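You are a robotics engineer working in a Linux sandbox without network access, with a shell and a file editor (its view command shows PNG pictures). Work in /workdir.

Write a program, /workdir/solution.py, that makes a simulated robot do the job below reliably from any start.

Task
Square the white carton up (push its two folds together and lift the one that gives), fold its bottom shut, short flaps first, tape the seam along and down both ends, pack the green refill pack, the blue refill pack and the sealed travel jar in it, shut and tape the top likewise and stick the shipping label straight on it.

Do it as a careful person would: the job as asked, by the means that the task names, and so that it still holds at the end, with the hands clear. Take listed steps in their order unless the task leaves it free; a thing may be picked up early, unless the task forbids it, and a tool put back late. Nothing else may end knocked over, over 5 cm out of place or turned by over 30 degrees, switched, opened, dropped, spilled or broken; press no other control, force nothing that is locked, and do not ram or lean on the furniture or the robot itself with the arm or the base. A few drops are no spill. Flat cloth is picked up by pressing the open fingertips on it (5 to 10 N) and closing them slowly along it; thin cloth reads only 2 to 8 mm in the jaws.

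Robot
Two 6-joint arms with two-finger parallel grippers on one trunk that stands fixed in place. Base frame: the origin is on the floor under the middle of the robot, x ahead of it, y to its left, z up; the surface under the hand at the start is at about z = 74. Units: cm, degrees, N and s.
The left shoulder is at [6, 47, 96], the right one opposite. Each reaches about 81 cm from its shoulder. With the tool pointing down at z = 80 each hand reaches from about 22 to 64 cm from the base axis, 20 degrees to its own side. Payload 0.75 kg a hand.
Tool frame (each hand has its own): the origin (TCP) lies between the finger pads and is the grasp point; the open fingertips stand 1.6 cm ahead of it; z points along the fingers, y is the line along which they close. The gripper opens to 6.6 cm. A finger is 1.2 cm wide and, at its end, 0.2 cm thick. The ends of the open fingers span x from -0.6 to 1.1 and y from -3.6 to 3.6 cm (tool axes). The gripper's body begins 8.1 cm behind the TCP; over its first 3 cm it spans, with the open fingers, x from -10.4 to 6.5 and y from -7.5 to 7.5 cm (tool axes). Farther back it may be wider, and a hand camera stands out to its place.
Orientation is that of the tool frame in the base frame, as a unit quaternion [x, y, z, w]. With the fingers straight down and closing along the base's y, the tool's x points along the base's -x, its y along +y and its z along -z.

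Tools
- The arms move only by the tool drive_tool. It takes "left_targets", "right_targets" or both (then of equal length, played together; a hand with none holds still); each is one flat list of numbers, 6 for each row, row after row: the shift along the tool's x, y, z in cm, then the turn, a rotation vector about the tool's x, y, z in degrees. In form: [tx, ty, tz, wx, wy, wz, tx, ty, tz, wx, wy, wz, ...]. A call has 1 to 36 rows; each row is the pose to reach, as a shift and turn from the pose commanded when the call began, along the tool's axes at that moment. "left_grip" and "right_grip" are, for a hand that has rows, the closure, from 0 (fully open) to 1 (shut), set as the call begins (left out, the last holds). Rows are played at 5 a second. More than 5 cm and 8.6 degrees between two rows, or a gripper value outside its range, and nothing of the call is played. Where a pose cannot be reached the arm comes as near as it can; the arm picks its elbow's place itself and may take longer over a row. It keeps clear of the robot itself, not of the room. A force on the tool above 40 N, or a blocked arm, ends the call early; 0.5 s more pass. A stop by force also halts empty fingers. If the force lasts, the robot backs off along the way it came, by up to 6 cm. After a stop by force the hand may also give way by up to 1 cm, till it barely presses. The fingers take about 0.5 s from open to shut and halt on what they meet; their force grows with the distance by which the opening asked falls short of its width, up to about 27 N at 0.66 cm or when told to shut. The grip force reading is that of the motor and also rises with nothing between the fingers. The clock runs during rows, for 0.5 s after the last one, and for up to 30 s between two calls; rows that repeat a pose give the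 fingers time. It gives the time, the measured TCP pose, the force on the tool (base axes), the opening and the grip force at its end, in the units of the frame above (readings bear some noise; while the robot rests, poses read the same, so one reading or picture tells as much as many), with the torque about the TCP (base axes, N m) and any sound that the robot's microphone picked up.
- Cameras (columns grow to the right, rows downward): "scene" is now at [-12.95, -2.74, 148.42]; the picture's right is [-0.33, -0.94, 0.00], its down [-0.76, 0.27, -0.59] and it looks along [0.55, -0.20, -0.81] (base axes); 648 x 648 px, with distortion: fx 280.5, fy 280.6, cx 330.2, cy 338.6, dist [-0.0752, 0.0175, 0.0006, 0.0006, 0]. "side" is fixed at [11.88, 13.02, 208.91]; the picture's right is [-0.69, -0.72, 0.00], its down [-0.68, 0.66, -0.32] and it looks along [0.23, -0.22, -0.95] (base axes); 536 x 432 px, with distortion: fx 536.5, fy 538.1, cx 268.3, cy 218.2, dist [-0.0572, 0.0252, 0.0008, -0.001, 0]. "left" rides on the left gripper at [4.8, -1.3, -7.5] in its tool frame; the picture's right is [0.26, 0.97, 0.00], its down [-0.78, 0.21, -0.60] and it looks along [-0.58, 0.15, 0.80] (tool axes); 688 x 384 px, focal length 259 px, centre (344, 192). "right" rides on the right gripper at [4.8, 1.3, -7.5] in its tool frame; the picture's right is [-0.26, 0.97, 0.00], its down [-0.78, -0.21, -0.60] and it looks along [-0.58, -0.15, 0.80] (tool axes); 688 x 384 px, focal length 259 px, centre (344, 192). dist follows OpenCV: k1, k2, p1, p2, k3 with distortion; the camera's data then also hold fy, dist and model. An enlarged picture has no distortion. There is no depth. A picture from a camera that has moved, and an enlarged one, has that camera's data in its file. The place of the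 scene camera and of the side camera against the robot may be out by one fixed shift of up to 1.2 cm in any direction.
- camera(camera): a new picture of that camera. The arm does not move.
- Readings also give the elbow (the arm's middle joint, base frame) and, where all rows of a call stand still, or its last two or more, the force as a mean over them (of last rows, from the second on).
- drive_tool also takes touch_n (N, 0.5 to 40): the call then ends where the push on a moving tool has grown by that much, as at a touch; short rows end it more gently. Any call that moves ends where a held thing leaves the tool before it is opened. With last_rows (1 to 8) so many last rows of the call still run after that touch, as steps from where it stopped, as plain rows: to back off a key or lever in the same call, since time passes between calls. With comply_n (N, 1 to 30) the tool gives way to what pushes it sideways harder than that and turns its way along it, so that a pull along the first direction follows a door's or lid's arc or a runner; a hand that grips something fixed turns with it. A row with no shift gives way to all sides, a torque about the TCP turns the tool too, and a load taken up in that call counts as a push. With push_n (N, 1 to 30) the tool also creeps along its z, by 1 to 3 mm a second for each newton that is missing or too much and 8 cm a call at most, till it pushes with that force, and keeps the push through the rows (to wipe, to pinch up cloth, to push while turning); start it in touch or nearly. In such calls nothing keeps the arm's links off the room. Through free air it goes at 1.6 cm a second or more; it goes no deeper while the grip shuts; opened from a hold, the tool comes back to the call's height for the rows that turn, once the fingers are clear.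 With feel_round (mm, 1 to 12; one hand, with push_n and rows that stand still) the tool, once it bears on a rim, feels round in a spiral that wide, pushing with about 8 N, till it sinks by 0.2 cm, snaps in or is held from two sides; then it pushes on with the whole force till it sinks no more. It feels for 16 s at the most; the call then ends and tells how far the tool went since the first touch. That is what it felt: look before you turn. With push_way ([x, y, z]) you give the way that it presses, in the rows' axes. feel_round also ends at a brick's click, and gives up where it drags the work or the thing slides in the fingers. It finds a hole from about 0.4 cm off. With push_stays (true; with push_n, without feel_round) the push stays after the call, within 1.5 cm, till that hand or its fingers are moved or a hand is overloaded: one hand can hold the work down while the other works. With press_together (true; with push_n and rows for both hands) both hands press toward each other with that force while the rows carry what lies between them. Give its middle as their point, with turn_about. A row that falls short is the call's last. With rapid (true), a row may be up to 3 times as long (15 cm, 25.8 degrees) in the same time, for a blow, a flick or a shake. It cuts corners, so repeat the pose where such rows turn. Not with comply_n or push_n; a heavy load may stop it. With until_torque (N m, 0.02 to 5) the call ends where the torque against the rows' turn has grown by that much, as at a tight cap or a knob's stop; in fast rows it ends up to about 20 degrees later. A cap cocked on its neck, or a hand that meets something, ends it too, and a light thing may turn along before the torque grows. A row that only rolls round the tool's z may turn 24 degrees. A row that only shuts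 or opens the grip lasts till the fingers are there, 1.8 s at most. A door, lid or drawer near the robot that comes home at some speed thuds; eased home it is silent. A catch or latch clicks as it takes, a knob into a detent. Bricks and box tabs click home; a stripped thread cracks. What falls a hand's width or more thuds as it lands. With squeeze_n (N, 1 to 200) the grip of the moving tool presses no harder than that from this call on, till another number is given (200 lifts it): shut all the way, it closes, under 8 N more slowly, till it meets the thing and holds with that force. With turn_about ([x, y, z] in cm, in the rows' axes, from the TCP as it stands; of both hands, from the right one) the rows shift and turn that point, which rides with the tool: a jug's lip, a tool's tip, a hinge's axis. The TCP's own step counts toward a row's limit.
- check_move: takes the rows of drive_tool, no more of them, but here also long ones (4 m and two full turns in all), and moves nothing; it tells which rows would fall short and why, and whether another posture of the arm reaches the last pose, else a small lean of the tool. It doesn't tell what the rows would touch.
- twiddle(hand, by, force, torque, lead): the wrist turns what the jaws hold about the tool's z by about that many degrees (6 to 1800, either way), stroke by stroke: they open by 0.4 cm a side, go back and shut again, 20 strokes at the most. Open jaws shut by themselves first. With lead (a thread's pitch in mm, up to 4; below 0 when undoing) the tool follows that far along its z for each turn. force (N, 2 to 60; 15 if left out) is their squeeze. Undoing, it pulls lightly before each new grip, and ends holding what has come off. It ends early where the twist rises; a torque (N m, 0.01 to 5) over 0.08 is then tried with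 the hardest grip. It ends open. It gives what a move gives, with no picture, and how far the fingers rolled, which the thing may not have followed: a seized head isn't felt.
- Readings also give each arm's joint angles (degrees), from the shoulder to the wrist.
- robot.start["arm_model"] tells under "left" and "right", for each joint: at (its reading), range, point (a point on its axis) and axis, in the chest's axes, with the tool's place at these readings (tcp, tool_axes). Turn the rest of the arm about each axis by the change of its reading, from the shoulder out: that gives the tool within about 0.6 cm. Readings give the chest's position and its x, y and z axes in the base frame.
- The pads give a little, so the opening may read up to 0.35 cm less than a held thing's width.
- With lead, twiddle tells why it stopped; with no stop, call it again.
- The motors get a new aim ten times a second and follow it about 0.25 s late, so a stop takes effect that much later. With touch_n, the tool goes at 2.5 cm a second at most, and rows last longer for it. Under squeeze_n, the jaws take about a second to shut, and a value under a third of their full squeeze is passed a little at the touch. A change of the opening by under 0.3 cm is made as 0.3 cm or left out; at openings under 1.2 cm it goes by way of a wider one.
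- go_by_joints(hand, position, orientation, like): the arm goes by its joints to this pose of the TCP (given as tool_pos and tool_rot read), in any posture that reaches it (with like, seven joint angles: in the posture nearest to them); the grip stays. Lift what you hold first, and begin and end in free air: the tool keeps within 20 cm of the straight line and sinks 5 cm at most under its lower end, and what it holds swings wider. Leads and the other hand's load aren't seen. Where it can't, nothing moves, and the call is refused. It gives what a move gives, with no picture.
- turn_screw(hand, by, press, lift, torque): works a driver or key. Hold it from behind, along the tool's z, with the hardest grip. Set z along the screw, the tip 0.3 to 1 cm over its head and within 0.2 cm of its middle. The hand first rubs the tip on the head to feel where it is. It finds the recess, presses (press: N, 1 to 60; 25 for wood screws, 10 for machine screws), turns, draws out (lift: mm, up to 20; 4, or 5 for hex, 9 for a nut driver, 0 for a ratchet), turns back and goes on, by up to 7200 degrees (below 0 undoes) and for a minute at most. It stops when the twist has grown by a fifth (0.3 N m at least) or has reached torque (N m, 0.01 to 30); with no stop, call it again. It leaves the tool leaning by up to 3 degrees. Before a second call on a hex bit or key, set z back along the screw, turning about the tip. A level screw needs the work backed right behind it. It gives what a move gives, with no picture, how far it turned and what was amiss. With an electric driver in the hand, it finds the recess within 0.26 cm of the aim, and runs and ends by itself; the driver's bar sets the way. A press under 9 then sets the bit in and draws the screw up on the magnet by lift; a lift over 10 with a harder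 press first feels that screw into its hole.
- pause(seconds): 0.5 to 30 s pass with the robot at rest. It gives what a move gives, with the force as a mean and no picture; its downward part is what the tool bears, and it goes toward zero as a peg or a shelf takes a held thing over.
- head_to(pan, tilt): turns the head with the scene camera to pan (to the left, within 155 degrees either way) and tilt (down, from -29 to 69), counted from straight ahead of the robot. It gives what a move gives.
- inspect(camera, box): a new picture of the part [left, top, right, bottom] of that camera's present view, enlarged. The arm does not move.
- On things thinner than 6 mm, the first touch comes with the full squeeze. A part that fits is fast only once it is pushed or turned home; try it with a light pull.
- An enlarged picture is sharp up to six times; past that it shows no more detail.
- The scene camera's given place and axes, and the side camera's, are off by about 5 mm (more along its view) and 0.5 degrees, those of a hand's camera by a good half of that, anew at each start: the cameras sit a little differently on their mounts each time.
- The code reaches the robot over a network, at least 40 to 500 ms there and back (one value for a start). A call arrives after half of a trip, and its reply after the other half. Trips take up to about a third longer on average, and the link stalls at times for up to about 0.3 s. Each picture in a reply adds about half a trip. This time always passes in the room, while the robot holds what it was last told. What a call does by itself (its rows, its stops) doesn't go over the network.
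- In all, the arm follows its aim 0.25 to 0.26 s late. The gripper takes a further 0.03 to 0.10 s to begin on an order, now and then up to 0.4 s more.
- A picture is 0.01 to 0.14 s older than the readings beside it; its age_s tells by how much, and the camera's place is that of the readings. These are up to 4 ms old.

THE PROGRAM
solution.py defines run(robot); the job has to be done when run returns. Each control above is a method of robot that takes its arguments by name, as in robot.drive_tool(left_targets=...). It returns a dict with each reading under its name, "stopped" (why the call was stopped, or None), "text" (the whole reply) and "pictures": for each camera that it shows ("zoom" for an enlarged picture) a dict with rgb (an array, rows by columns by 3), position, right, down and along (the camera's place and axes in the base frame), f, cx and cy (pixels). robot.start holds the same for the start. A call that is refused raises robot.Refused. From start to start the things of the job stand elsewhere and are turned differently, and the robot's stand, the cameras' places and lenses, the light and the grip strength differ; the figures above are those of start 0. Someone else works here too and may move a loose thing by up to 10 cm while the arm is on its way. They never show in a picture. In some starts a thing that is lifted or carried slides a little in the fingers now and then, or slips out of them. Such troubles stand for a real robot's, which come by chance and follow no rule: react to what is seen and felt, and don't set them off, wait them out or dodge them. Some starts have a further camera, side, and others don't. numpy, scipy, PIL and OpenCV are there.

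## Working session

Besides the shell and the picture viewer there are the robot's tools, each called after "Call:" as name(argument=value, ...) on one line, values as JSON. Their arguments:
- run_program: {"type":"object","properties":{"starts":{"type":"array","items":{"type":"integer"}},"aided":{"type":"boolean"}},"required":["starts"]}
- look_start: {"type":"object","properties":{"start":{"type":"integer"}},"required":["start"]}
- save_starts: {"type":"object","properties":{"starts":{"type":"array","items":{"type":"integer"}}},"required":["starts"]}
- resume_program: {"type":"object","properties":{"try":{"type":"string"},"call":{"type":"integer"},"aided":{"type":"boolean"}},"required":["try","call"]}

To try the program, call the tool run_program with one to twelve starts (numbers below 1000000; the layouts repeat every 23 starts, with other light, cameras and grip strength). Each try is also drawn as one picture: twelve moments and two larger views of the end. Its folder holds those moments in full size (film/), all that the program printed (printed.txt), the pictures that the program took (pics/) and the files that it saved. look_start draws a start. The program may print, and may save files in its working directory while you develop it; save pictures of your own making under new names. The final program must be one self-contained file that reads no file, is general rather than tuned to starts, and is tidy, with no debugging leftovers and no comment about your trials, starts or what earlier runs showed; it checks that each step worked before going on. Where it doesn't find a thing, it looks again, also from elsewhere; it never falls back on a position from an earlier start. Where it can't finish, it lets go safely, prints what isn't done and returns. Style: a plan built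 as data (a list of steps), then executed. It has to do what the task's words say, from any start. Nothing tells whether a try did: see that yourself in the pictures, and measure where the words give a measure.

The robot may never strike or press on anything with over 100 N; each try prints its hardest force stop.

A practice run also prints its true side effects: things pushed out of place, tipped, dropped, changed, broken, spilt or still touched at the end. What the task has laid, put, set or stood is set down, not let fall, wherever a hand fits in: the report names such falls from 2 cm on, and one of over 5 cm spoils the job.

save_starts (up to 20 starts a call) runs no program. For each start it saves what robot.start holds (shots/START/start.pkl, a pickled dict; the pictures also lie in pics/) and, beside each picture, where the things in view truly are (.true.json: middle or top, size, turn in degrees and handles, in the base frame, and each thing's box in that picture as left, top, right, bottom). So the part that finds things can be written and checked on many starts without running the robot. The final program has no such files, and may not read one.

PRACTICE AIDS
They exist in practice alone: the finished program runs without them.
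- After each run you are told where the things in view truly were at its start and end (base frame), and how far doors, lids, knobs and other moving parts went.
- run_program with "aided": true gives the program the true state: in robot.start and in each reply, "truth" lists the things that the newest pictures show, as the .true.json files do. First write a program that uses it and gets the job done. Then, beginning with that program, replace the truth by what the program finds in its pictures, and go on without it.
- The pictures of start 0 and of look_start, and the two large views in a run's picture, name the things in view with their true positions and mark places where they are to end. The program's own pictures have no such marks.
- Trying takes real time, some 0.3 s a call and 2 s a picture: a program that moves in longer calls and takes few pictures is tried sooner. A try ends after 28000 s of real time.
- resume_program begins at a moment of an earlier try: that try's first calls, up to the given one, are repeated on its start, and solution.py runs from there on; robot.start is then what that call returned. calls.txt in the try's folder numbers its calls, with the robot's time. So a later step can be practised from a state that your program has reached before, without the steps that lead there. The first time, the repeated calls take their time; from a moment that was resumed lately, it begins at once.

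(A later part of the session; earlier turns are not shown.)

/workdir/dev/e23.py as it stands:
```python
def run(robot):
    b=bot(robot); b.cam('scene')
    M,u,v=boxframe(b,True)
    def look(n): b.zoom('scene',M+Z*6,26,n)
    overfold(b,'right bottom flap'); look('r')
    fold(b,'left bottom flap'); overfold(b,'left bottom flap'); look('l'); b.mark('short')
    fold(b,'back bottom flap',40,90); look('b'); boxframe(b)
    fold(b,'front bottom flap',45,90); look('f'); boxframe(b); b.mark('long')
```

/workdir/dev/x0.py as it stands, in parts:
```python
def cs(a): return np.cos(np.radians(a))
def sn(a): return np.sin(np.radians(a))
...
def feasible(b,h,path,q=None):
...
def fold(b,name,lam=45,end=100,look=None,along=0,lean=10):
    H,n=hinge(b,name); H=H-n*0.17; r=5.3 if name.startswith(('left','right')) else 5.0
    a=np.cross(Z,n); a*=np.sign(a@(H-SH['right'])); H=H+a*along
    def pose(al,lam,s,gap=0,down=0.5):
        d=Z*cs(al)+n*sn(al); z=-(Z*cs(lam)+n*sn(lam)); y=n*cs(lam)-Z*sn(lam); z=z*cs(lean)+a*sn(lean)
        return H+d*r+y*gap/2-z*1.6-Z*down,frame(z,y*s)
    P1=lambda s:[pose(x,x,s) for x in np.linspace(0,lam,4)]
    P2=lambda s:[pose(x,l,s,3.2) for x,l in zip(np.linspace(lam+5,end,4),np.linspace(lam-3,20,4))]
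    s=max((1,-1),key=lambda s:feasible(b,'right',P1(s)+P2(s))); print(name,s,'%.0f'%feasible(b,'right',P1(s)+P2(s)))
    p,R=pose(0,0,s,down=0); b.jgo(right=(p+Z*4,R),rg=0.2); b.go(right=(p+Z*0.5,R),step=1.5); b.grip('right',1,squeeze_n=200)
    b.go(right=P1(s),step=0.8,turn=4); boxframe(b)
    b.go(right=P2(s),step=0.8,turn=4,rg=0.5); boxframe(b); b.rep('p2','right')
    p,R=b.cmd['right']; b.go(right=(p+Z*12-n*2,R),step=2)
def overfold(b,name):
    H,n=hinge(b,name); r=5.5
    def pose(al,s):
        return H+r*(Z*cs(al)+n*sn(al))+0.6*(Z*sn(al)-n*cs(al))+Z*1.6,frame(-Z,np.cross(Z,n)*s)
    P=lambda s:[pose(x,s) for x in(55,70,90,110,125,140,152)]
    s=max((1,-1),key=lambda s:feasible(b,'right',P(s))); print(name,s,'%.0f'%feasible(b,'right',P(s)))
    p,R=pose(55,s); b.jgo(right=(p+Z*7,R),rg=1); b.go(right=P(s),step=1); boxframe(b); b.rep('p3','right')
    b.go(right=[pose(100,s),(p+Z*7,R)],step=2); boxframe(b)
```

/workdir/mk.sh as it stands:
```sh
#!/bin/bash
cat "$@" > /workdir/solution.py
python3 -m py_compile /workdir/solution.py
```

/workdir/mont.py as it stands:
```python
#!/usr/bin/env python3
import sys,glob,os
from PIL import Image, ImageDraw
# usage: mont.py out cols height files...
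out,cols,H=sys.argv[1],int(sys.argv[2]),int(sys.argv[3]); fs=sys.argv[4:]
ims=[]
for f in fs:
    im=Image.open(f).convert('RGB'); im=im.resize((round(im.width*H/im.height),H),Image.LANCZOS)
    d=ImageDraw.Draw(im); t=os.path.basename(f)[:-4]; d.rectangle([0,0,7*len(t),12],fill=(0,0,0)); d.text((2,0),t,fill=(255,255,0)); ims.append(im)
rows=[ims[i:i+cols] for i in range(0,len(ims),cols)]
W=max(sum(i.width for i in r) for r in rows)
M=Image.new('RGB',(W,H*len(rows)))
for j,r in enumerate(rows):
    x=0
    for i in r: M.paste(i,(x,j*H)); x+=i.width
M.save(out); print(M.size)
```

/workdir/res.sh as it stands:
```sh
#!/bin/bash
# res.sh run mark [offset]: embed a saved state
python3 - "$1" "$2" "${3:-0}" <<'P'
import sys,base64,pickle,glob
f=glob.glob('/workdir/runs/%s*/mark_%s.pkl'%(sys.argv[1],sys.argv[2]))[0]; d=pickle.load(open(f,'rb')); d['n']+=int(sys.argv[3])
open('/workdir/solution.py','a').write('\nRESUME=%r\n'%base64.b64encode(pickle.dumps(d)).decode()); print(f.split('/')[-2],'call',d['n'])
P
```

Call:
resume_program(try="039_start16", call=215, aided=true)

```text
start 16: the program ran to its end; ended at 276 s after 48 calls; force stops 1, the hardest at 40 N; side effects: order box left is still touched; order box left bottom is still touched; picture: runs/040_start16/film.png
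truly, at the start (base frame, cm): white carton middle [40.5, -11.3, 74.2], turned -81.0 degrees; refill pack middle [32.1, 13.5, 76.0], turned -77.0 degrees; white carton inside top [35.1, -12.2, 81.8], turned -81.0 degrees; refill pack middle [44.0, 13.0, 76.0], turned -51.0 degrees; sealed travel jar middle [36.9, 30.3, 79.1], turned 163.0 degrees; shipping label middle [58.4, 15.1, 81.5], turned -108.0 degrees; white carton left bottom flap middle [30.6, -9.3, 74.8], turned to 0.0 degrees (shut 90.0, open 0.0); white carton front bottom flap middle [30.7, -12.8, 74.2], turned to 0.0 degrees (shut 90.0, open 0.0); white carton left wall middle [40.0, -7.8, 74.8], turned to 2.0 degrees (shut 90.0, open 0.0); white carton back bottom flap middle [33.0, -27.6, 75.1], turned to 0.0 degrees (shut 90.0, open 0.0); white carton back wall middle [42.8, -26.1, 75.1], turned to 178.0 degrees (shut 90.0, open 0.0); white carton left top flap middle [49.3, -6.4, 74.8], turned to 0.0 degrees (shut 90.0, open 0.0); white carton front top flap middle [50.3, -9.8, 74.2], turned to 0.0 degrees (shut 90.0, open 0.0); white carton back top flap middle [52.6, -24.6, 75.1], turned to 0.0 degrees (shut 90.0, open 0.0)
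truly, at the end (base frame, cm): white carton middle [45.7, -19.3, 98.5], turned 9.0 degrees; refill pack middle [46.2, 30.3, 76.0], turned -90.0 degrees; white carton inside top [45.0, -10.9, 102.6], turned 9.0 degrees; refill pack middle [54.0, 30.2, 76.0], turned -90.0 degrees; sealed travel jar middle [38.9, 35.2, 79.1], turned 164.0 degrees; shipping label middle [58.4, 15.1, 81.5], turned -108.0 degrees; white carton left bottom flap middle [34.2, -11.9, 108.1], turned to -10.7 degrees (shut 90.0, open 0.0); white carton left wall middle [33.8, -13.5, 98.8], turned to 87.0 degrees (shut 90.0, open 0.0); white carton back bottom flap middle [44.9, -2.5, 105.7], turned to -1.3 degrees (shut 90.0, open 0.0); white carton front bottom flap middle [46.8, -17.5, 108.1], turned to 1.4 degrees (shut 90.0, open 0.0); white carton back wall middle [43.8, -4.3, 96.0], turned to 93.0 degrees (shut 90.0, open 0.0); white carton left top flap middle [32.6, -15.1, 89.5], turned to -1.4 degrees (shut 90.0, open 0.0); white carton right bottom flap middle [52.8, -9.3, 102.8], turned to 74.1 degrees (shut 90.0, open 0.0); white carton back top flap middle [42.7, -6.0, 86.4], turned to 1.2 degrees (shut 90.0, open 0.0); white carton front top flap middle [44.6, -21.1, 88.8], turned to -1.3 degrees (shut 90.0, open 0.0); white carton right wall middle [55.7, -10.1, 95.7], turned to 87.0 degrees (shut 90.0, open 0.0)
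truly, parts that move: white carton left bottom flap turns from 90 (shut) to 0 (open) degrees: 0 at the start, -12.7 to 67.5 on the way, -10.7 at the end; white carton front bottom flap turns from 90 (shut) to 0 (open) degrees: 0 at the start, -1.4 to 5 on the way, 1.4 at the end; white carton left wall turns from 90 (shut) to 0 (open) degrees: 2 at the start, 2 to 89.2 on the way, 87 at the end; white carton back bottom flap turns from 90 (shut) to 0 (open) degrees: 0 at the start, -6 to 0 on the way, -1.3 at the end; white carton back wall turns from 90 (shut) to 0 (open) degrees: 178 at the start, 90.8 to 178 on the way, 93 at the end; white carton left top flap turns from 90 (shut) to 0 (open) degrees: 0 at the start, -1.4 to 0 on the way, -1.4 at the end; white carton front top flap turns from 90 (shut) to 0 (open) degrees: 0 at the start, -6.6 to 3.9 on the way, -1.3 at the end; white carton back top flap turns from 90 (shut) to 0 (open) degrees: 0 at the start, -1.1 to 11.6 on the way, 1.2 at the end
right bottom flap 1 47
    box [ 34.9 -14.6  87.6] u [ 0.1  -0.99  0.  ] yaw -84 v [-0. -0. -1.] {'bbf': -1, 'btf': 1, 'bw': 93, 'fbf': -1, 'ftf': 0, 'lbf': 0, 'lw': 87, 'rbf': 137, 'rtf': 0, 'rw': 87}
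p3 t=242.8 r [ 35.66 -20.15  90.2 ] err [-0.15  0.24 -0.13] [-0.1  0.4  0.1] F [2.3, 3.8, 5.3] T [-0.25, 0.1, 0.02] w 0.0 q [ 42  14 102   0  64 -52]
    box [ 34.9 -15.1  87.6] u [ 0.12 -0.99  0.  ] yaw -83 v [-0. -0. -1.] {'bbf': -2, 'btf': 0, 'bw': 93, 'fbf': -1, 'ftf': 0, 'lbf': 0, 'lw': 87, 'rbf': 75, 'rtf': 0, 'rw': 87}
left bottom flap -1 42
    box [ 35.05 -14.75  87.8 ] u [ 0.18 -0.98  0.01] yaw -80 v [-0.   -0.01 -1.  ] {'bbf': -2, 'btf': -1, 'bw': 93, 'fbf': -1, 'ftf': 4, 'lbf': 45, 'ltf': 0, 'lw': 87, 'rbf': 75, 'rw': 87}
    box [ 35.05 -16.5   87.8 ] u [ 0.1  -0.99  0.02] yaw -84 v [-0.   -0.02 -1.  ] {'bbf': -1, 'btf': 4, 'bw': 91, 'fbf': 5, 'ftf': -7, 'lbf': 68, 'ltf': 0, 'lw': 89, 'rbf': 75, 'rw': 89}
p2 t=260.8 r [ 34.09 -10.18  95.7 ] err [0.27 0.91 2.89] [ 4.2 -1.6 -1.8] F [-7.1, -7.1, 27.2] T [0.62, 0.17, 0.04] w 3.64 q [ 50   8 105  10  42  43]
TEXT ['stopped in row 5 (right hand): the held thing left the tool; the commanded pose is now the measured one']
left bottom flap -1 43
TEXT ['stopped in row 20 (right hand): the force on the tool passed its limit at 40 N (the readings are from after the stop); the commanded pose is now the measured one']
    box [ 46.9  -11.15  88.5 ] u [0.99 0.17 0.  ] yaw 10 v [ 0.03 -0.19 -0.98] {'bbf': -1, 'btf': 12, 'bw': 91, 'fbf': 1, 'ftf': -1, 'lbf': -7, 'ltf': -1, 'lw': 89, 'rbf': 74, 'rw': 89}
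p3 t=272.0 r [ 35.02 -10.84  95.19] err [0. 0. 0.] [0. 0. 0.] F [4.9, 6.5, 3.0] T [0.01, -0.04, -0.02] w 0.31 q [ 52  20  84  -1  71 -44]
    box [ 44.75 -11.8   97.2 ] u [ 0.98  0.15 -0.14] yaw 9 v [-0.11 -0.17 -0.98] {'bbf': -1, 'btf': 1, 'bw': 93, 'fbf': 1, 'ftf': -1, 'lbf': -11, 'ltf': -1, 'lw': 87, 'rbf': 74, 'rw': 87}
MARK short 260
back bottom flap 1 -99
!! no posture right [ 44.2   -3.07 112.58] []
```

```bash
cd /workdir; python3 - <<'P'
s=open('dev/x0.py').read()
s=s.replace("z=z*cs(lean)+a*sn(lean)\n","z=z*cs(lean)-np.cross(y*s,z)*sn(lean)\n")
s=s.replace("for x in(55,70,90,110,125,140,152)]","for x in(50,70,90,110,125,140,152,165)]").replace("p,R=pose(55,s)","p,R=pose(50,s)")
s=s.replace("s=max((1,-1),key=lambda s:feasible(b,'right',P1(s)+P2(s)))","s=max((1,-1),key=lambda s:min(15,feasible(b,'right',P1(s)+P2(s)))-pose(0,0,s)[1][:,0]@a)")
open('dev/x0.py','w').write(s)
P
./mk.sh dev/lib1.py dev/gun0.py dev/x0.py dev/e23.py; ./res.sh 039 A
```

```text
039_start16 call 215
```

Call:
resume_program(try="039_start16", call=215, aided=true)

```text
start 16: the program ran to its end; ended at 308 s after 83 calls; force stops 2, the hardest at 50 N; side effects: none; picture: runs/041_start16/film.png
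truly, at the start (base frame, cm): white carton middle [40.5, -11.3, 74.2], turned -81.0 degrees; refill pack middle [32.1, 13.5, 76.0], turned -77.0 degrees; white carton inside top [35.1, -12.2, 81.8], turned -81.0 degrees; refill pack middle [44.0, 13.0, 76.0], turned -51.0 degrees; sealed travel jar middle [36.9, 30.3, 79.1], turned 163.0 degrees; shipping label middle [58.4, 15.1, 81.5], turned -108.0 degrees; white carton left bottom flap middle [30.6, -9.3, 74.8], turned to 0.0 degrees (shut 90.0, open 0.0); white carton front bottom flap middle [30.7, -12.8, 74.2], turned to 0.0 degrees (shut 90.0, open 0.0); white carton left wall middle [40.0, -7.8, 74.8], turned to 2.0 degrees (shut 90.0, open 0.0); white carton back bottom flap middle [33.0, -27.6, 75.1], turned to 0.0 degrees (shut 90.0, open 0.0); white carton back wall middle [42.8, -26.1, 75.1], turned to 178.0 degrees (shut 90.0, open 0.0); white carton left top flap middle [49.3, -6.4, 74.8], turned to 0.0 degrees (shut 90.0, open 0.0); white carton front top flap middle [50.3, -9.8, 74.2], turned to 0.0 degrees (shut 90.0, open 0.0); white carton back top flap middle [52.6, -24.6, 75.1], turned to 0.0 degrees (shut 90.0, open 0.0)
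truly, at the end (base frame, cm): white carton middle [27.0, -21.3, 87.6], turned -84.0 degrees; refill pack middle [46.2, 30.3, 76.0], turned -90.0 degrees; white carton inside top [34.6, -20.6, 93.1], turned -84.0 degrees; refill pack middle [54.0, 30.2, 76.0], turned -90.0 degrees; sealed travel jar middle [38.9, 35.2, 79.1], turned 164.0 degrees; shipping label middle [58.4, 15.1, 81.5], turned -108.0 degrees; white carton front bottom flap middle [26.9, -21.3, 97.5], turned to -0.7 degrees (shut 90.0, open 0.0); white carton left bottom flap middle [33.7, -12.8, 95.7], turned to 50.7 degrees (shut 90.0, open 0.0); white carton right bottom flap middle [35.6, -28.4, 94.5], turned to 72.1 degrees (shut 90.0, open 0.0); white carton back bottom flap middle [42.4, -20.5, 97.5], turned to -0.5 degrees (shut 90.0, open 0.0); white carton right wall middle [35.8, -32.1, 87.6], turned to 87.2 degrees (shut 90.0, open 0.0); white carton left wall middle [33.6, -9.8, 87.6], turned to 87.2 degrees (shut 90.0, open 0.0); white carton back wall middle [42.3, -20.5, 87.6], turned to 92.8 degrees (shut 90.0, open 0.0); white carton front top flap middle [26.7, -21.4, 77.8], turned to -4.2 degrees (shut 90.0, open 0.0); white carton right top flap middle [35.8, -32.1, 78.1], turned to -0.1 degrees (shut 90.0, open 0.0); white carton left top flap middle [33.6, -9.9, 78.1], turned to 1.2 degrees (shut 90.0, open 0.0)
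truly, parts that move: white carton left bottom flap turns from 90 (shut) to 0 (open) degrees: 0 at the start, -2.6 to 94.2 on the way, 50.7 at the end; white carton front bottom flap turns from 90 (shut) to 0 (open) degrees: 0 at the start, -7.6 to 5.5 on the way, -0.7 at the end; white carton left wall turns from 90 (shut) to 0 (open) degrees: 2 at the start, 2 to 92.6 on the way, 87.2 at the end; white carton back bottom flap turns from 90 (shut) to 0 (open) degrees: 0 at the start, -1.5 to 5.5 on the way, -0.5 at the end; white carton back wall turns from 90 (shut) to 0 (open) degrees: 178 at the start, 87.4 to 178 on the way, 92.8 at the end; white carton left top flap turns from 90 (shut) to 0 (open) degrees: 0 at the start, 0 to 1.3 on the way, 1.2 at the end; white carton front top flap turns from 90 (shut) to 0 (open) degrees: 0 at the start, -6.1 to 12.5 on the way, -4.2 at the end; white carton back top flap turns from 90 (shut) to 0 (open) degrees: 0 at the start, -1.4 to 5.7 on the way, -0.8 at the end
61.5 r [ 34.36 -14.16  95.32] err [0.1  1.03 2.51] [ 3.9 -1.7 -1.1] F [-6.7, -6.8, 28.1] T [0.86, 0.95, 0.37] w 3.92 q [ 45   3 111  14  42  34]
left bottom flap -1 44
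TEXT ['stopped in row 17 (right hand): the force on the tool passed its limit at 50 N (the readings are from after the stop); the commanded pose is now the measured one']
    box [ 35.2  -19.85  87.6 ] u [ 0.07 -1.    0.  ] yaw -86 v [-0. -0. -1.] {'bbf': -1, 'btf': 0, 'bw': 92, 'fbf': -1, 'ftf': -2, 'lbf': 94, 'ltf': 0, 'lw': 88, 'rbf': 72, 'rw': 88}
p3 t=272.1 r [ 34.77 -14.27  94.86] err [0. 0. 0.] [0. 0. 0.] F [-0.7, -0.2, 1.2] T [0.19, -0.21, 0.02] w 0.0 q [ 48  16  91   1  71 -48]
    box [ 34.8 -21.   87.6] u [ 0.07 -1.   -0.  ] yaw -86 v [-0. -0. -1.] {'bbf': -1, 'btf': 0, 'bw': 93, 'fbf': -1, 'ftf': 0, 'lbf': 51, 'ltf': 0, 'lw': 87, 'rbf': 72, 'rw': 87}
MARK short 260
back bottom flap 1 48
    box [ 32.7  -21.4   87.75] u [ 0.16 -0.99 -0.  ] yaw -81 v [ 0.04  0.01 -1.  ] {'bbf': 6, 'btf': -1, 'bw': 91, 'fbf': -1, 'lbf': 51, 'ltf': 0, 'lw': 89, 'rbf': 72, 'rtf': 0, 'rw': 89}
    box [ 28.15 -21.25  87.55] u [ 0.2  -0.98  0.01] yaw -78 v [ 0.07 -0.   -1.  ] {'bbf': 2, 'btf': -1, 'bw': 92, 'fbf': -1, 'lbf': 51, 'ltf': 0, 'lw': 88, 'rbf': 72, 'rtf': 0, 'rw': 88}
p2 t=287.5 r [ 35.42 -21.73  94.22] err [-0.24 -0.17  0.09] [-0.2 -0.2 -0.1] F [-6.2, -6.1, -1.6] T [0.15, -0.22, 0.05] w 3.36 q [ 43  -3 120  -7  41 -48]
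    box [ 28.9  -21.15  87.4 ] u [ 0.2  -0.98  0.01] yaw -78 v [ 0.04 -0.   -1.  ] {'bbf': 0, 'btf': -1, 'bw': 93, 'fbf': -1, 'lbf': 51, 'ltf': 0, 'lw': 87, 'rbf': 72, 'rtf': 0, 'rw': 87}
front bottom flap -1 22
TEXT ['stopped in row 13 (right hand): the force on the tool passed its limit at 40 N (the readings are from after the stop); the commanded pose is now the measured one']
    box [ 30.25 -19.75  87.45] u [ 0.18 -0.98  0.  ] yaw -80 v [ 0.02 -0.   -1.  ] {'bbf': 0, 'bw': 89, 'fbf': 6, 'ftf': -1, 'lbf': 51, 'ltf': 1, 'lw': 91, 'rbf': 72, 'rtf': -1, 'rw': 91}
    box [ 35.95 -20.55  87.6 ] u [ 0.08 -1.    0.  ] yaw -85 v [-0. -0. -1.] {'bbf': 0, 'bw': 91, 'fbf': 0, 'ftf': -6, 'lbf': 51, 'ltf': 1, 'lw': 89, 'rbf': 72, 'rtf': 0, 'rw': 89}
p2 t=304.1 r [ 27.95 -20.92  94.48] err [0.06 0.38 0.85] [ 1.  -0.3 -0.3] F [6.2, 4.1, 17.9] T [-0.6, 0.1, 0.09] w 3.25 q [ 39   8 106  19  80 -66]
    box [ 34.65 -20.9   87.6 ] u [ 0.1 -1.   0. ] yaw -84 v [-0. -0. -1.] {'bbf': 0, 'bw': 93, 'fbf': -1, 'ftf': -4, 'lbf': 51, 'ltf': 1, 'lw': 87, 'rbf': 72, 'rtf': 0, 'rw': 87}
MARK long 298
```

```bash
cd /workdir; head -9 runs/041_start16/printed.txt | cut -c1-220; ./mont.py tmp/m.png 2 600 runs/041_start16/v0[12]*.png
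```

```text
right bottom flap 1 47
    box [ 35.35 -19.55  87.6 ] u [ 0.14 -0.99  0.  ] yaw -82 v [-0. -0. -1.] {'bbf': -1, 'btf': 1, 'bw': 93, 'fbf': -1, 'ftf': 0, 'lbf': 0, 'ltf': 0, 'lw': 87, 'rbf': 95, 'rw': 87}
p3 t=243.2 r [ 35.64 -21.39  89.12] err [-0.24  0.11 -0.62] [-0.8  0.6 -0.1] F [5.7, 5.8, 0.4] T [-0.23, 0.18, 0.01] w 0.0 q [ 41  14 104   0  62 -52]
    box [ 35.45 -19.2   87.6 ] u [ 0.14 -0.99  0.  ] yaw -82 v [-0. -0. -1.] {'bbf': -2, 'btf': 1, 'bw': 93, 'fbf': -1, 'ftf': 0, 'lbf': -2, 'lw': 87, 'rbf': 72, 'rtf': 0, 'rw': 87}
left bottom flap -1 47
    box [ 35.3  -18.45  88.1 ] u [ 0.18 -0.98  0.05] yaw -80 v [ 0.01 -0.05 -1.  ] {'bbf': -2, 'btf': -1, 'bw': 93, 'fbf': -1, 'ftf': 4, 'lbf': 51, 'ltf': 0, 'lw': 87, 'rbf': 72, 'rw': 87}
    box [ 34.8 -19.7  87.8] u [ 0.08 -1.    0.02] yaw -85 v [-0.   -0.02 -1.  ] {'bbf': -2, 'btf': 6, 'bw': 87, 'fbf': -8, 'ftf': -4, 'lbf': 81, 'ltf': 0, 'lw': 93, 'rbf': 72, 'rw': 93}
p2 t=261.5 r [ 34.36 -14.16  95.32] err [0.1  1.03 2.51] [ 3.9 -1.7 -1.1] F [-6.7, -6.8, 28.1] T [0.86, 0.95, 0.37] w 3.92 q [ 45   3 111  14  42  34]
left bottom flap -1 44
(1200, 600)
```

View /workdir/tmp/m.png

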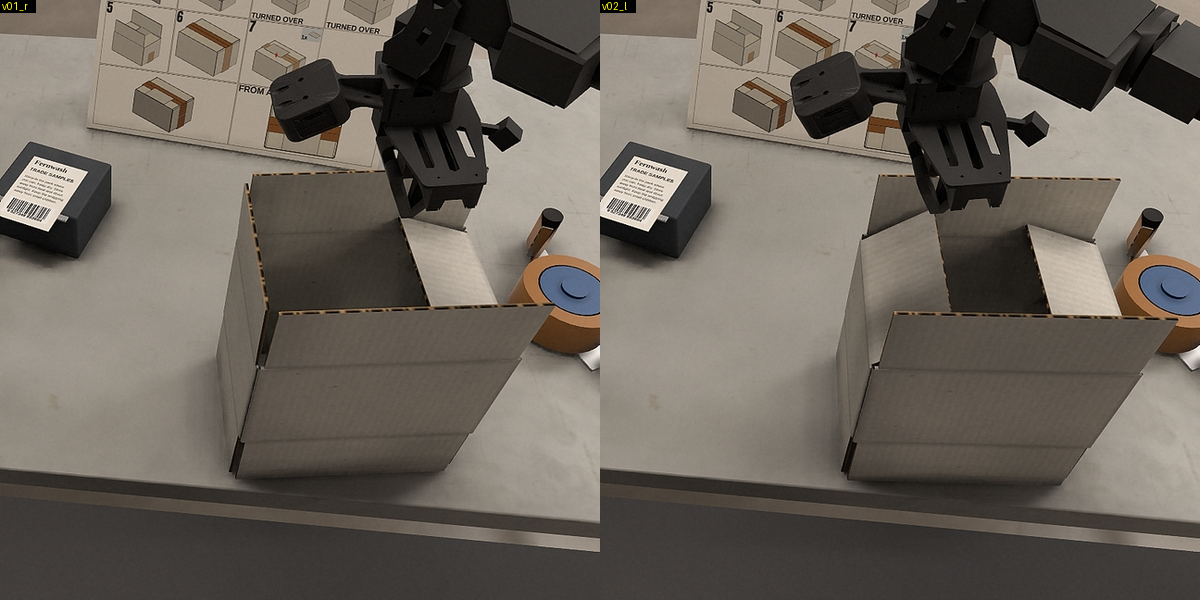

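```bash
cd /workdir; ls; ls dev; wc -l dev/*.py; cat mk.sh res.sh; cat dev/lib1.py
```

```text
__pycache__
dev
mk.sh
mont.py
pics
res.sh
runs
shots
solution.py
start0
tmp
e1.py
e10.py
e11.py
e12.py
e13.py
e14.py
e15.py
e16.py
e17.py
e18.py
e19.py
e2.py
e20.py
e21.py
e22.py
e23.py
e3.py
e4.py
e5.py
e6.py
e7.py
e8.py
e9.py
gun0.py
kin.py
lay.py
lib0.py
lib1.py
viz.py
x0.py
   14 dev/e1.py
   28 dev/e10.py
   22 dev/e11.py
   24 dev/e12.py
   30 dev/e13.py
   19 dev/e14.py
   21 dev/e15.py
   24 dev/e16.py
   16 dev/e17.py
   15 dev/e18.py
   25 dev/e19.py
   27 dev/e2.py
   17 dev/e20.py
   17 dev/e21.py
   22 dev/e22.py
    8 dev/e23.py
   19 dev/e3.py
   33 dev/e4.py
   12 dev/e5.py
   30 dev/e6.py
   29 dev/e7.py
   18 dev/e8.py
   18 dev/e9.py
   32 dev/gun0.py
   48 dev/kin.py
   36 dev/lay.py
   72 dev/lib0.py
  161 dev/lib1.py
   38 dev/viz.py
  103 dev/x0.py
  978 total
#!/bin/bash
cat "$@" > /workdir/solution.py
python3 -m py_compile /workdir/solution.py
#!/bin/bash
# res.sh run mark [offset]: embed a saved state
python3 - "$1" "$2" "${3:-0}" <<'P'
import sys,base64,pickle,glob
f=glob.glob('/workdir/runs/%s*/mark_%s.pkl'%(sys.argv[1],sys.argv[2]))[0]; d=pickle.load(open(f,'rb')); d['n']+=int(sys.argv[3])
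open('/workdir/solution.py','a').write('\nRESUME=%r\n'%base64.b64encode(pickle.dumps(d)).decode()); print(f.split('/')[-2],'call',d['n'])
P
import numpy as np
from scipy.spatial.transform import Rotation as Rot
np.set_printoptions(precision=2, suppress=True, linewidth=160)
X,Y,Z=np.eye(3)
def unit(v):
    v=np.asarray(v,float); return v/np.linalg.norm(v)
def frame(z,y):
    z=unit(z); y=np.asarray(y,float); y=unit(y-z*(y@z)); return np.column_stack([np.cross(y,z),y,z])
def rot(axis,deg):
    x,y,z=unit(axis); a=np.radians(deg); K=np.array([[0,-z,y],[z,0,-x],[-y,x,0]])
    return np.eye(3)+np.sin(a)*K+(1-np.cos(a))*K@K
def rotvec(R): return np.degrees(Rot.from_matrix(R).as_rotvec())
DOWN=frame(-Z,Y)
SH={'left':np.array([6,47,96.]),'right':np.array([6,-47,96.])}
SG={'left':np.array([-1,1,1,-1,1,-1.]),'right':np.ones(6)}
LO=np.array([-175,-104,2,-175,-105,-175.]); HI=np.array([175,70,178,175,126,175.])
UP,FORE,HAND,BEND=30.594,30.0,19.97,11.31
TOOL=frame(X,Y)
def chain(h,q):
    q=np.array(q,float)*SG[h]
    R=rot(Z,q[0]); e=SH[h]+R@rot(Y,q[1]+BEND)@Z*UP
    R=R@rot(Y,q[1]+q[2]-90); w=e+R@X*FORE
    R=R@rot(X,q[3])@rot(Y,q[4])@rot(X,q[5])
    return e,w,w+R@X*HAND,R@TOOL
def fk(h,q): return chain(h,q)[2:]
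def ik(h,p,R):
    w=np.array(p,float)-R[:,2]*HAND-SH[h]
    r=np.hypot(w[0],w[1]); d=np.hypot(r,w[2]); c=(d*d-UP*UP-FORE*FORE)/(2*UP*FORE)
    if abs(c)>1: return []
    g=np.arccos(c); q0=np.degrees(np.arctan2(w[1],w[0]))
    q1=np.degrees(np.arctan2(r,w[2])-np.arctan2(FORE*np.sin(g),UP+FORE*np.cos(g)))-BEND
    q2=np.degrees(g)+BEND
    M=(rot(Z,q0)@rot(Y,q1+q2-90)).T@R@TOOL.T
    out=[]
    for s in(1,-1):
        q4=s*np.degrees(np.arccos(np.clip(M[0,0],-1,1)))
        q3=np.degrees(np.arctan2(s*M[1,0],-s*M[2,0])); q5=np.degrees(np.arctan2(s*M[0,1],s*M[0,2]))
        out.append(np.array([q0,q1,q2,q3,q4,q5])*SG[h])
    return out
def margin(q): return min((q-LO).min(),(HI-q).min())
import cv2, time
from PIL import Image
def project(p,P):
    P=np.asarray(P,float)-p['position']
    a=P@p['right']/(P@p['along']); b=P@p['down']/(P@p['along'])
    if 'dist' in p:
        k1,k2,p1,p2,k3=p['dist']; r2=a*a+b*b; g=1+k1*r2+k2*r2*r2
        a,b=a*g+2*p1*a*b+p2*(r2+2*a*a), b*g+p1*(r2+2*b*b)+2*p2*a*b
    return np.stack([p['f']*a+p['cx'],p.get('fy',p['f'])*b+p['cy']],-1)
def V(*a): return np.array(a,float)
class Bot:
    def __init__(s,robot):
        s.r=robot; s.last=robot.start; s.cmd={h:s.pose(h) for h in('left','right')}; s.cams=dict(robot.start.get('pictures') or {}); s.tr={}; s.note(robot.start); s.k=0
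    def note(s,r):
        for t in r.get('truth',[]) or []: s.tr[t['name'].replace('white carton ','')]=dict(t,time=r.get('time',s.last['time']))
    def pose(s,h): return np.array(s.last[h+'_tool_pos']),Rot.from_quat(s.last[h+'_tool_rot']).as_matrix()
    def q(s,h): return np.delete(s.last[h+'_joint angles'],2)
    def rows(s,h,path):
        p0,R0=s.cmd[h]
        return [float(x) for p,R in path for x in (*(R0.T@(p-p0)),*rotvec(R0.T@R))]
    def play(s,paths,lg=None,rg=None,**kw):
        N=max(len(p) for p in paths.values())
        paths={h:p+[p[-1]]*(N-len(p)) for h,p in paths.items()}
        for h in paths:
            q=s.q(h)
            for i,(p,R) in enumerate(paths[h]):
                c=ik(h,p,R)
                if not c: raise RuntimeError(('unreachable',h,i,p))
                q=min(c,key=lambda k:np.abs(k-q).sum())
                if margin(q)<0: raise RuntimeError(('limit',h,i,q))
        for a in range(0,N,36):
            args=dict(kw)
            for h in paths: args[h+'_targets']=s.rows(h,paths[h][a:a+36])
            if lg is not None: args['left_grip']=lg
            if rg is not None: args['right_grip']=rg
            s.last=s.r.drive_tool(**args); s.note(s.last)
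            extra=[l for l in s.last['text'].split('\n') if not l.startswith(('stops so far','time','left_','right_','left joints','right joints','chest','head'))]
            extra=[l for l in extra if 'changed by as much' not in l]
            if extra: print('TEXT',extra)
            if s.last['stopped'] or 'out of reach' in s.last['text']:
                for h in paths: s.cmd[h]=s.pose(h)
                break
            for h in paths: s.cmd[h]=paths[h][a:a+36][-1]
        return s.last
    def go(s,left=None,right=None,step=3.0,turn=7.0,hold=0,**kw):
        way={h:w for h,w in(('left',left),('right',right)) if w is not None}
        for h in way:
            if isinstance(way[h],tuple): way[h]=[way[h]]
        n=len(next(iter(way.values()))); paths={h:[] for h in way}; cur={h:s.cmd[h] for h in way}
        for i in range(n):
            tg={h:(np.array(way[h][i][0],float) if way[h][i][0] is not None else cur[h][0], way[h][i][1] if way[h][i][1] is not None else cur[h][1]) for h in way}
            k=max(1,*[int(np.ceil(max(np.linalg.norm(tg[h][0]-cur[h][0])/step,np.linalg.norm(rotvec(cur[h][1].T@tg[h][1]))/turn))) for h in way])
            for h in way:
                w=rotvec(cur[h][1].T@tg[h][1])
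                for j in range(1,k+1):
                    paths[h].append((cur[h][0]+(tg[h][0]-cur[h][0])*j/k, cur[h][1]@Rot.from_rotvec(np.radians(w)*j/k).as_matrix()))
                cur[h]=tg[h]
        for h in way: paths[h]+= [paths[h][-1]]*hold
        return s.play(paths,**kw)
    def by(s,left=None,right=None,**kw):
        return s.go(left=None if left is None else (s.cmd['left'][0]+left,None),right=None if right is None else (s.cmd['right'][0]+right,None),**kw)
    def grip(s,h,g,**kw): return s.go(**{h:(None,None),h[0]+'g':g},hold=4,**kw)
    def rep(s,tag='',hs=('left','right')):
        if isinstance(hs,str): hs=[hs]
        for h in hs:
            p,R=s.pose(h)
            print(tag,'t=%.1f'%s.last['time'],h[0],p,'err',p-s.cmd[h][0],np.round(rotvec(R@s.cmd[h][1].T),1),'F',s.last[h+'_contact_force'],'T',s.last[h+'_ft_torque'],'w',s.last[h+'_width'],'q',np.round(s.q(h)).astype(int))
    def save(s,p,name):
        import json
        s.k+=1; n='v%02d_%s'%(s.k,name); Image.fromarray(p['rgb']).save(n+'.png')
        json.dump({k:(v.tolist() if hasattr(v,'tolist') else v) for k,v in p.items() if k!='rgb'},open(n+'.json','w'))
    def cam(s,c,name=None):
        r=s.r.camera(camera=c); s.note(r); s.cams[c]=r['pictures'][c]
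        if name: s.save(s.cams[c],name)
        return s.cams[c]
    def zoom(s,c,P,half,name=None):
        p=s.cam(c) if c in('left','right') or c not in s.cams else s.cams[c]
        u,v=project(p,P); d=(np.array(P)-p['position'])@p['along']; h=p['f']*half/d
        H,W=p['rgb'].shape[:2]; hw=h*W/H
        u=np.clip(u,hw,W-hw); v=np.clip(v,h,H-h)
        r=s.r.inspect(camera=c,box=[int(max(0,u-hw)),int(max(0,v-h)),int(min(W,u+hw)),int(min(H,v+h))]); s.note(r)
        z=r['pictures']['zoom']
        if name: s.save(z,name)
        return z
    def show(s,*names):
        for n in names:
            t=s.tr.get(n)
            if t: print('    ',n,{k:v for k,v in t.items() if k in('centre','yaw','tilt','handles','now','time','size','pivot')})
    def angles(s):
        print('    ',' '.join('%s=%d'%(''.join(w[:2] if i==0 else w[0] for i,w in enumerate(n.split())),t['now']) for n,t in sorted(s.tr.items()) if 'now' in t and t['time']>=s.last['time']-0.01), [(t['centre'],t['yaw'],t['tilt']) for n,t in s.tr.items() if n=='white carton'])

    def best(s,h,p,R,q=None,home=False):
        q=s.q(h) if q is None else q
        c=[k for k in ik(h,p,R) if margin(k)>0]
        if not c: print('!! no posture',h,p,ik(h,p,R)); raise SystemExit
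        return min(c,key=lambda k:-k[4] if home else np.abs(k-q).sum())
    def jpath(s,h,qs,step=3.0,turn=7.0):
        q=s.best(h,*s.cmd[h]) if abs(s.q(h)[4])>8 else s.q(h); path=[]
        for k in qs:
            S=[fk(h,q+(k-q)*t) for t in np.linspace(0,1,11)]
            n=int(np.ceil(max(1,np.abs(k-q).max()/10,*[10*max(np.linalg.norm(A[0]-B[0])/step,np.linalg.norm(rotvec(A[1].T@B[1]))/turn) for A,B in zip(S,S[1:])])))
            path+=[fk(h,q+(k-q)*j/n) for j in range(1,n+1)]; q=k
        return path
    def jgo(s,left=None,right=None,step=3.0,turn=7.0,**kw):
        return s.play({h:s.jpath(h,[s.best(h,*w,home=True)],step,turn) for h,w in(('left',left),('right',right)) if w is not None},**kw)
    def mark(s,name,**v):
        import pickle
        pickle.dump(dict(n=s.r.n,cmd=s.cmd,tr=s.tr,v=v),open('mark_%s.pkl'%name,'wb')); print('MARK',name,s.r.n)
class Count:
    def __init__(s,r,n=0): s._r=r; s.n=n; s.start=r.start; s.Refused=r.Refused
    def __getattr__(s,k):
        f=getattr(s._r,k)
        def g(**kw):
            s.n+=1; return f(**kw)
        return g
def bot(robot):
    import pickle,base64
    st=pickle.loads(base64.b64decode(RESUME)) if 'RESUME' in globals() else None
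    b=Bot(Count(robot,st['n'] if st else 0)); b.v={}
    if st: b.cmd=st['cmd']; b.tr=st['tr']; b.v=st['v']
    return b
```

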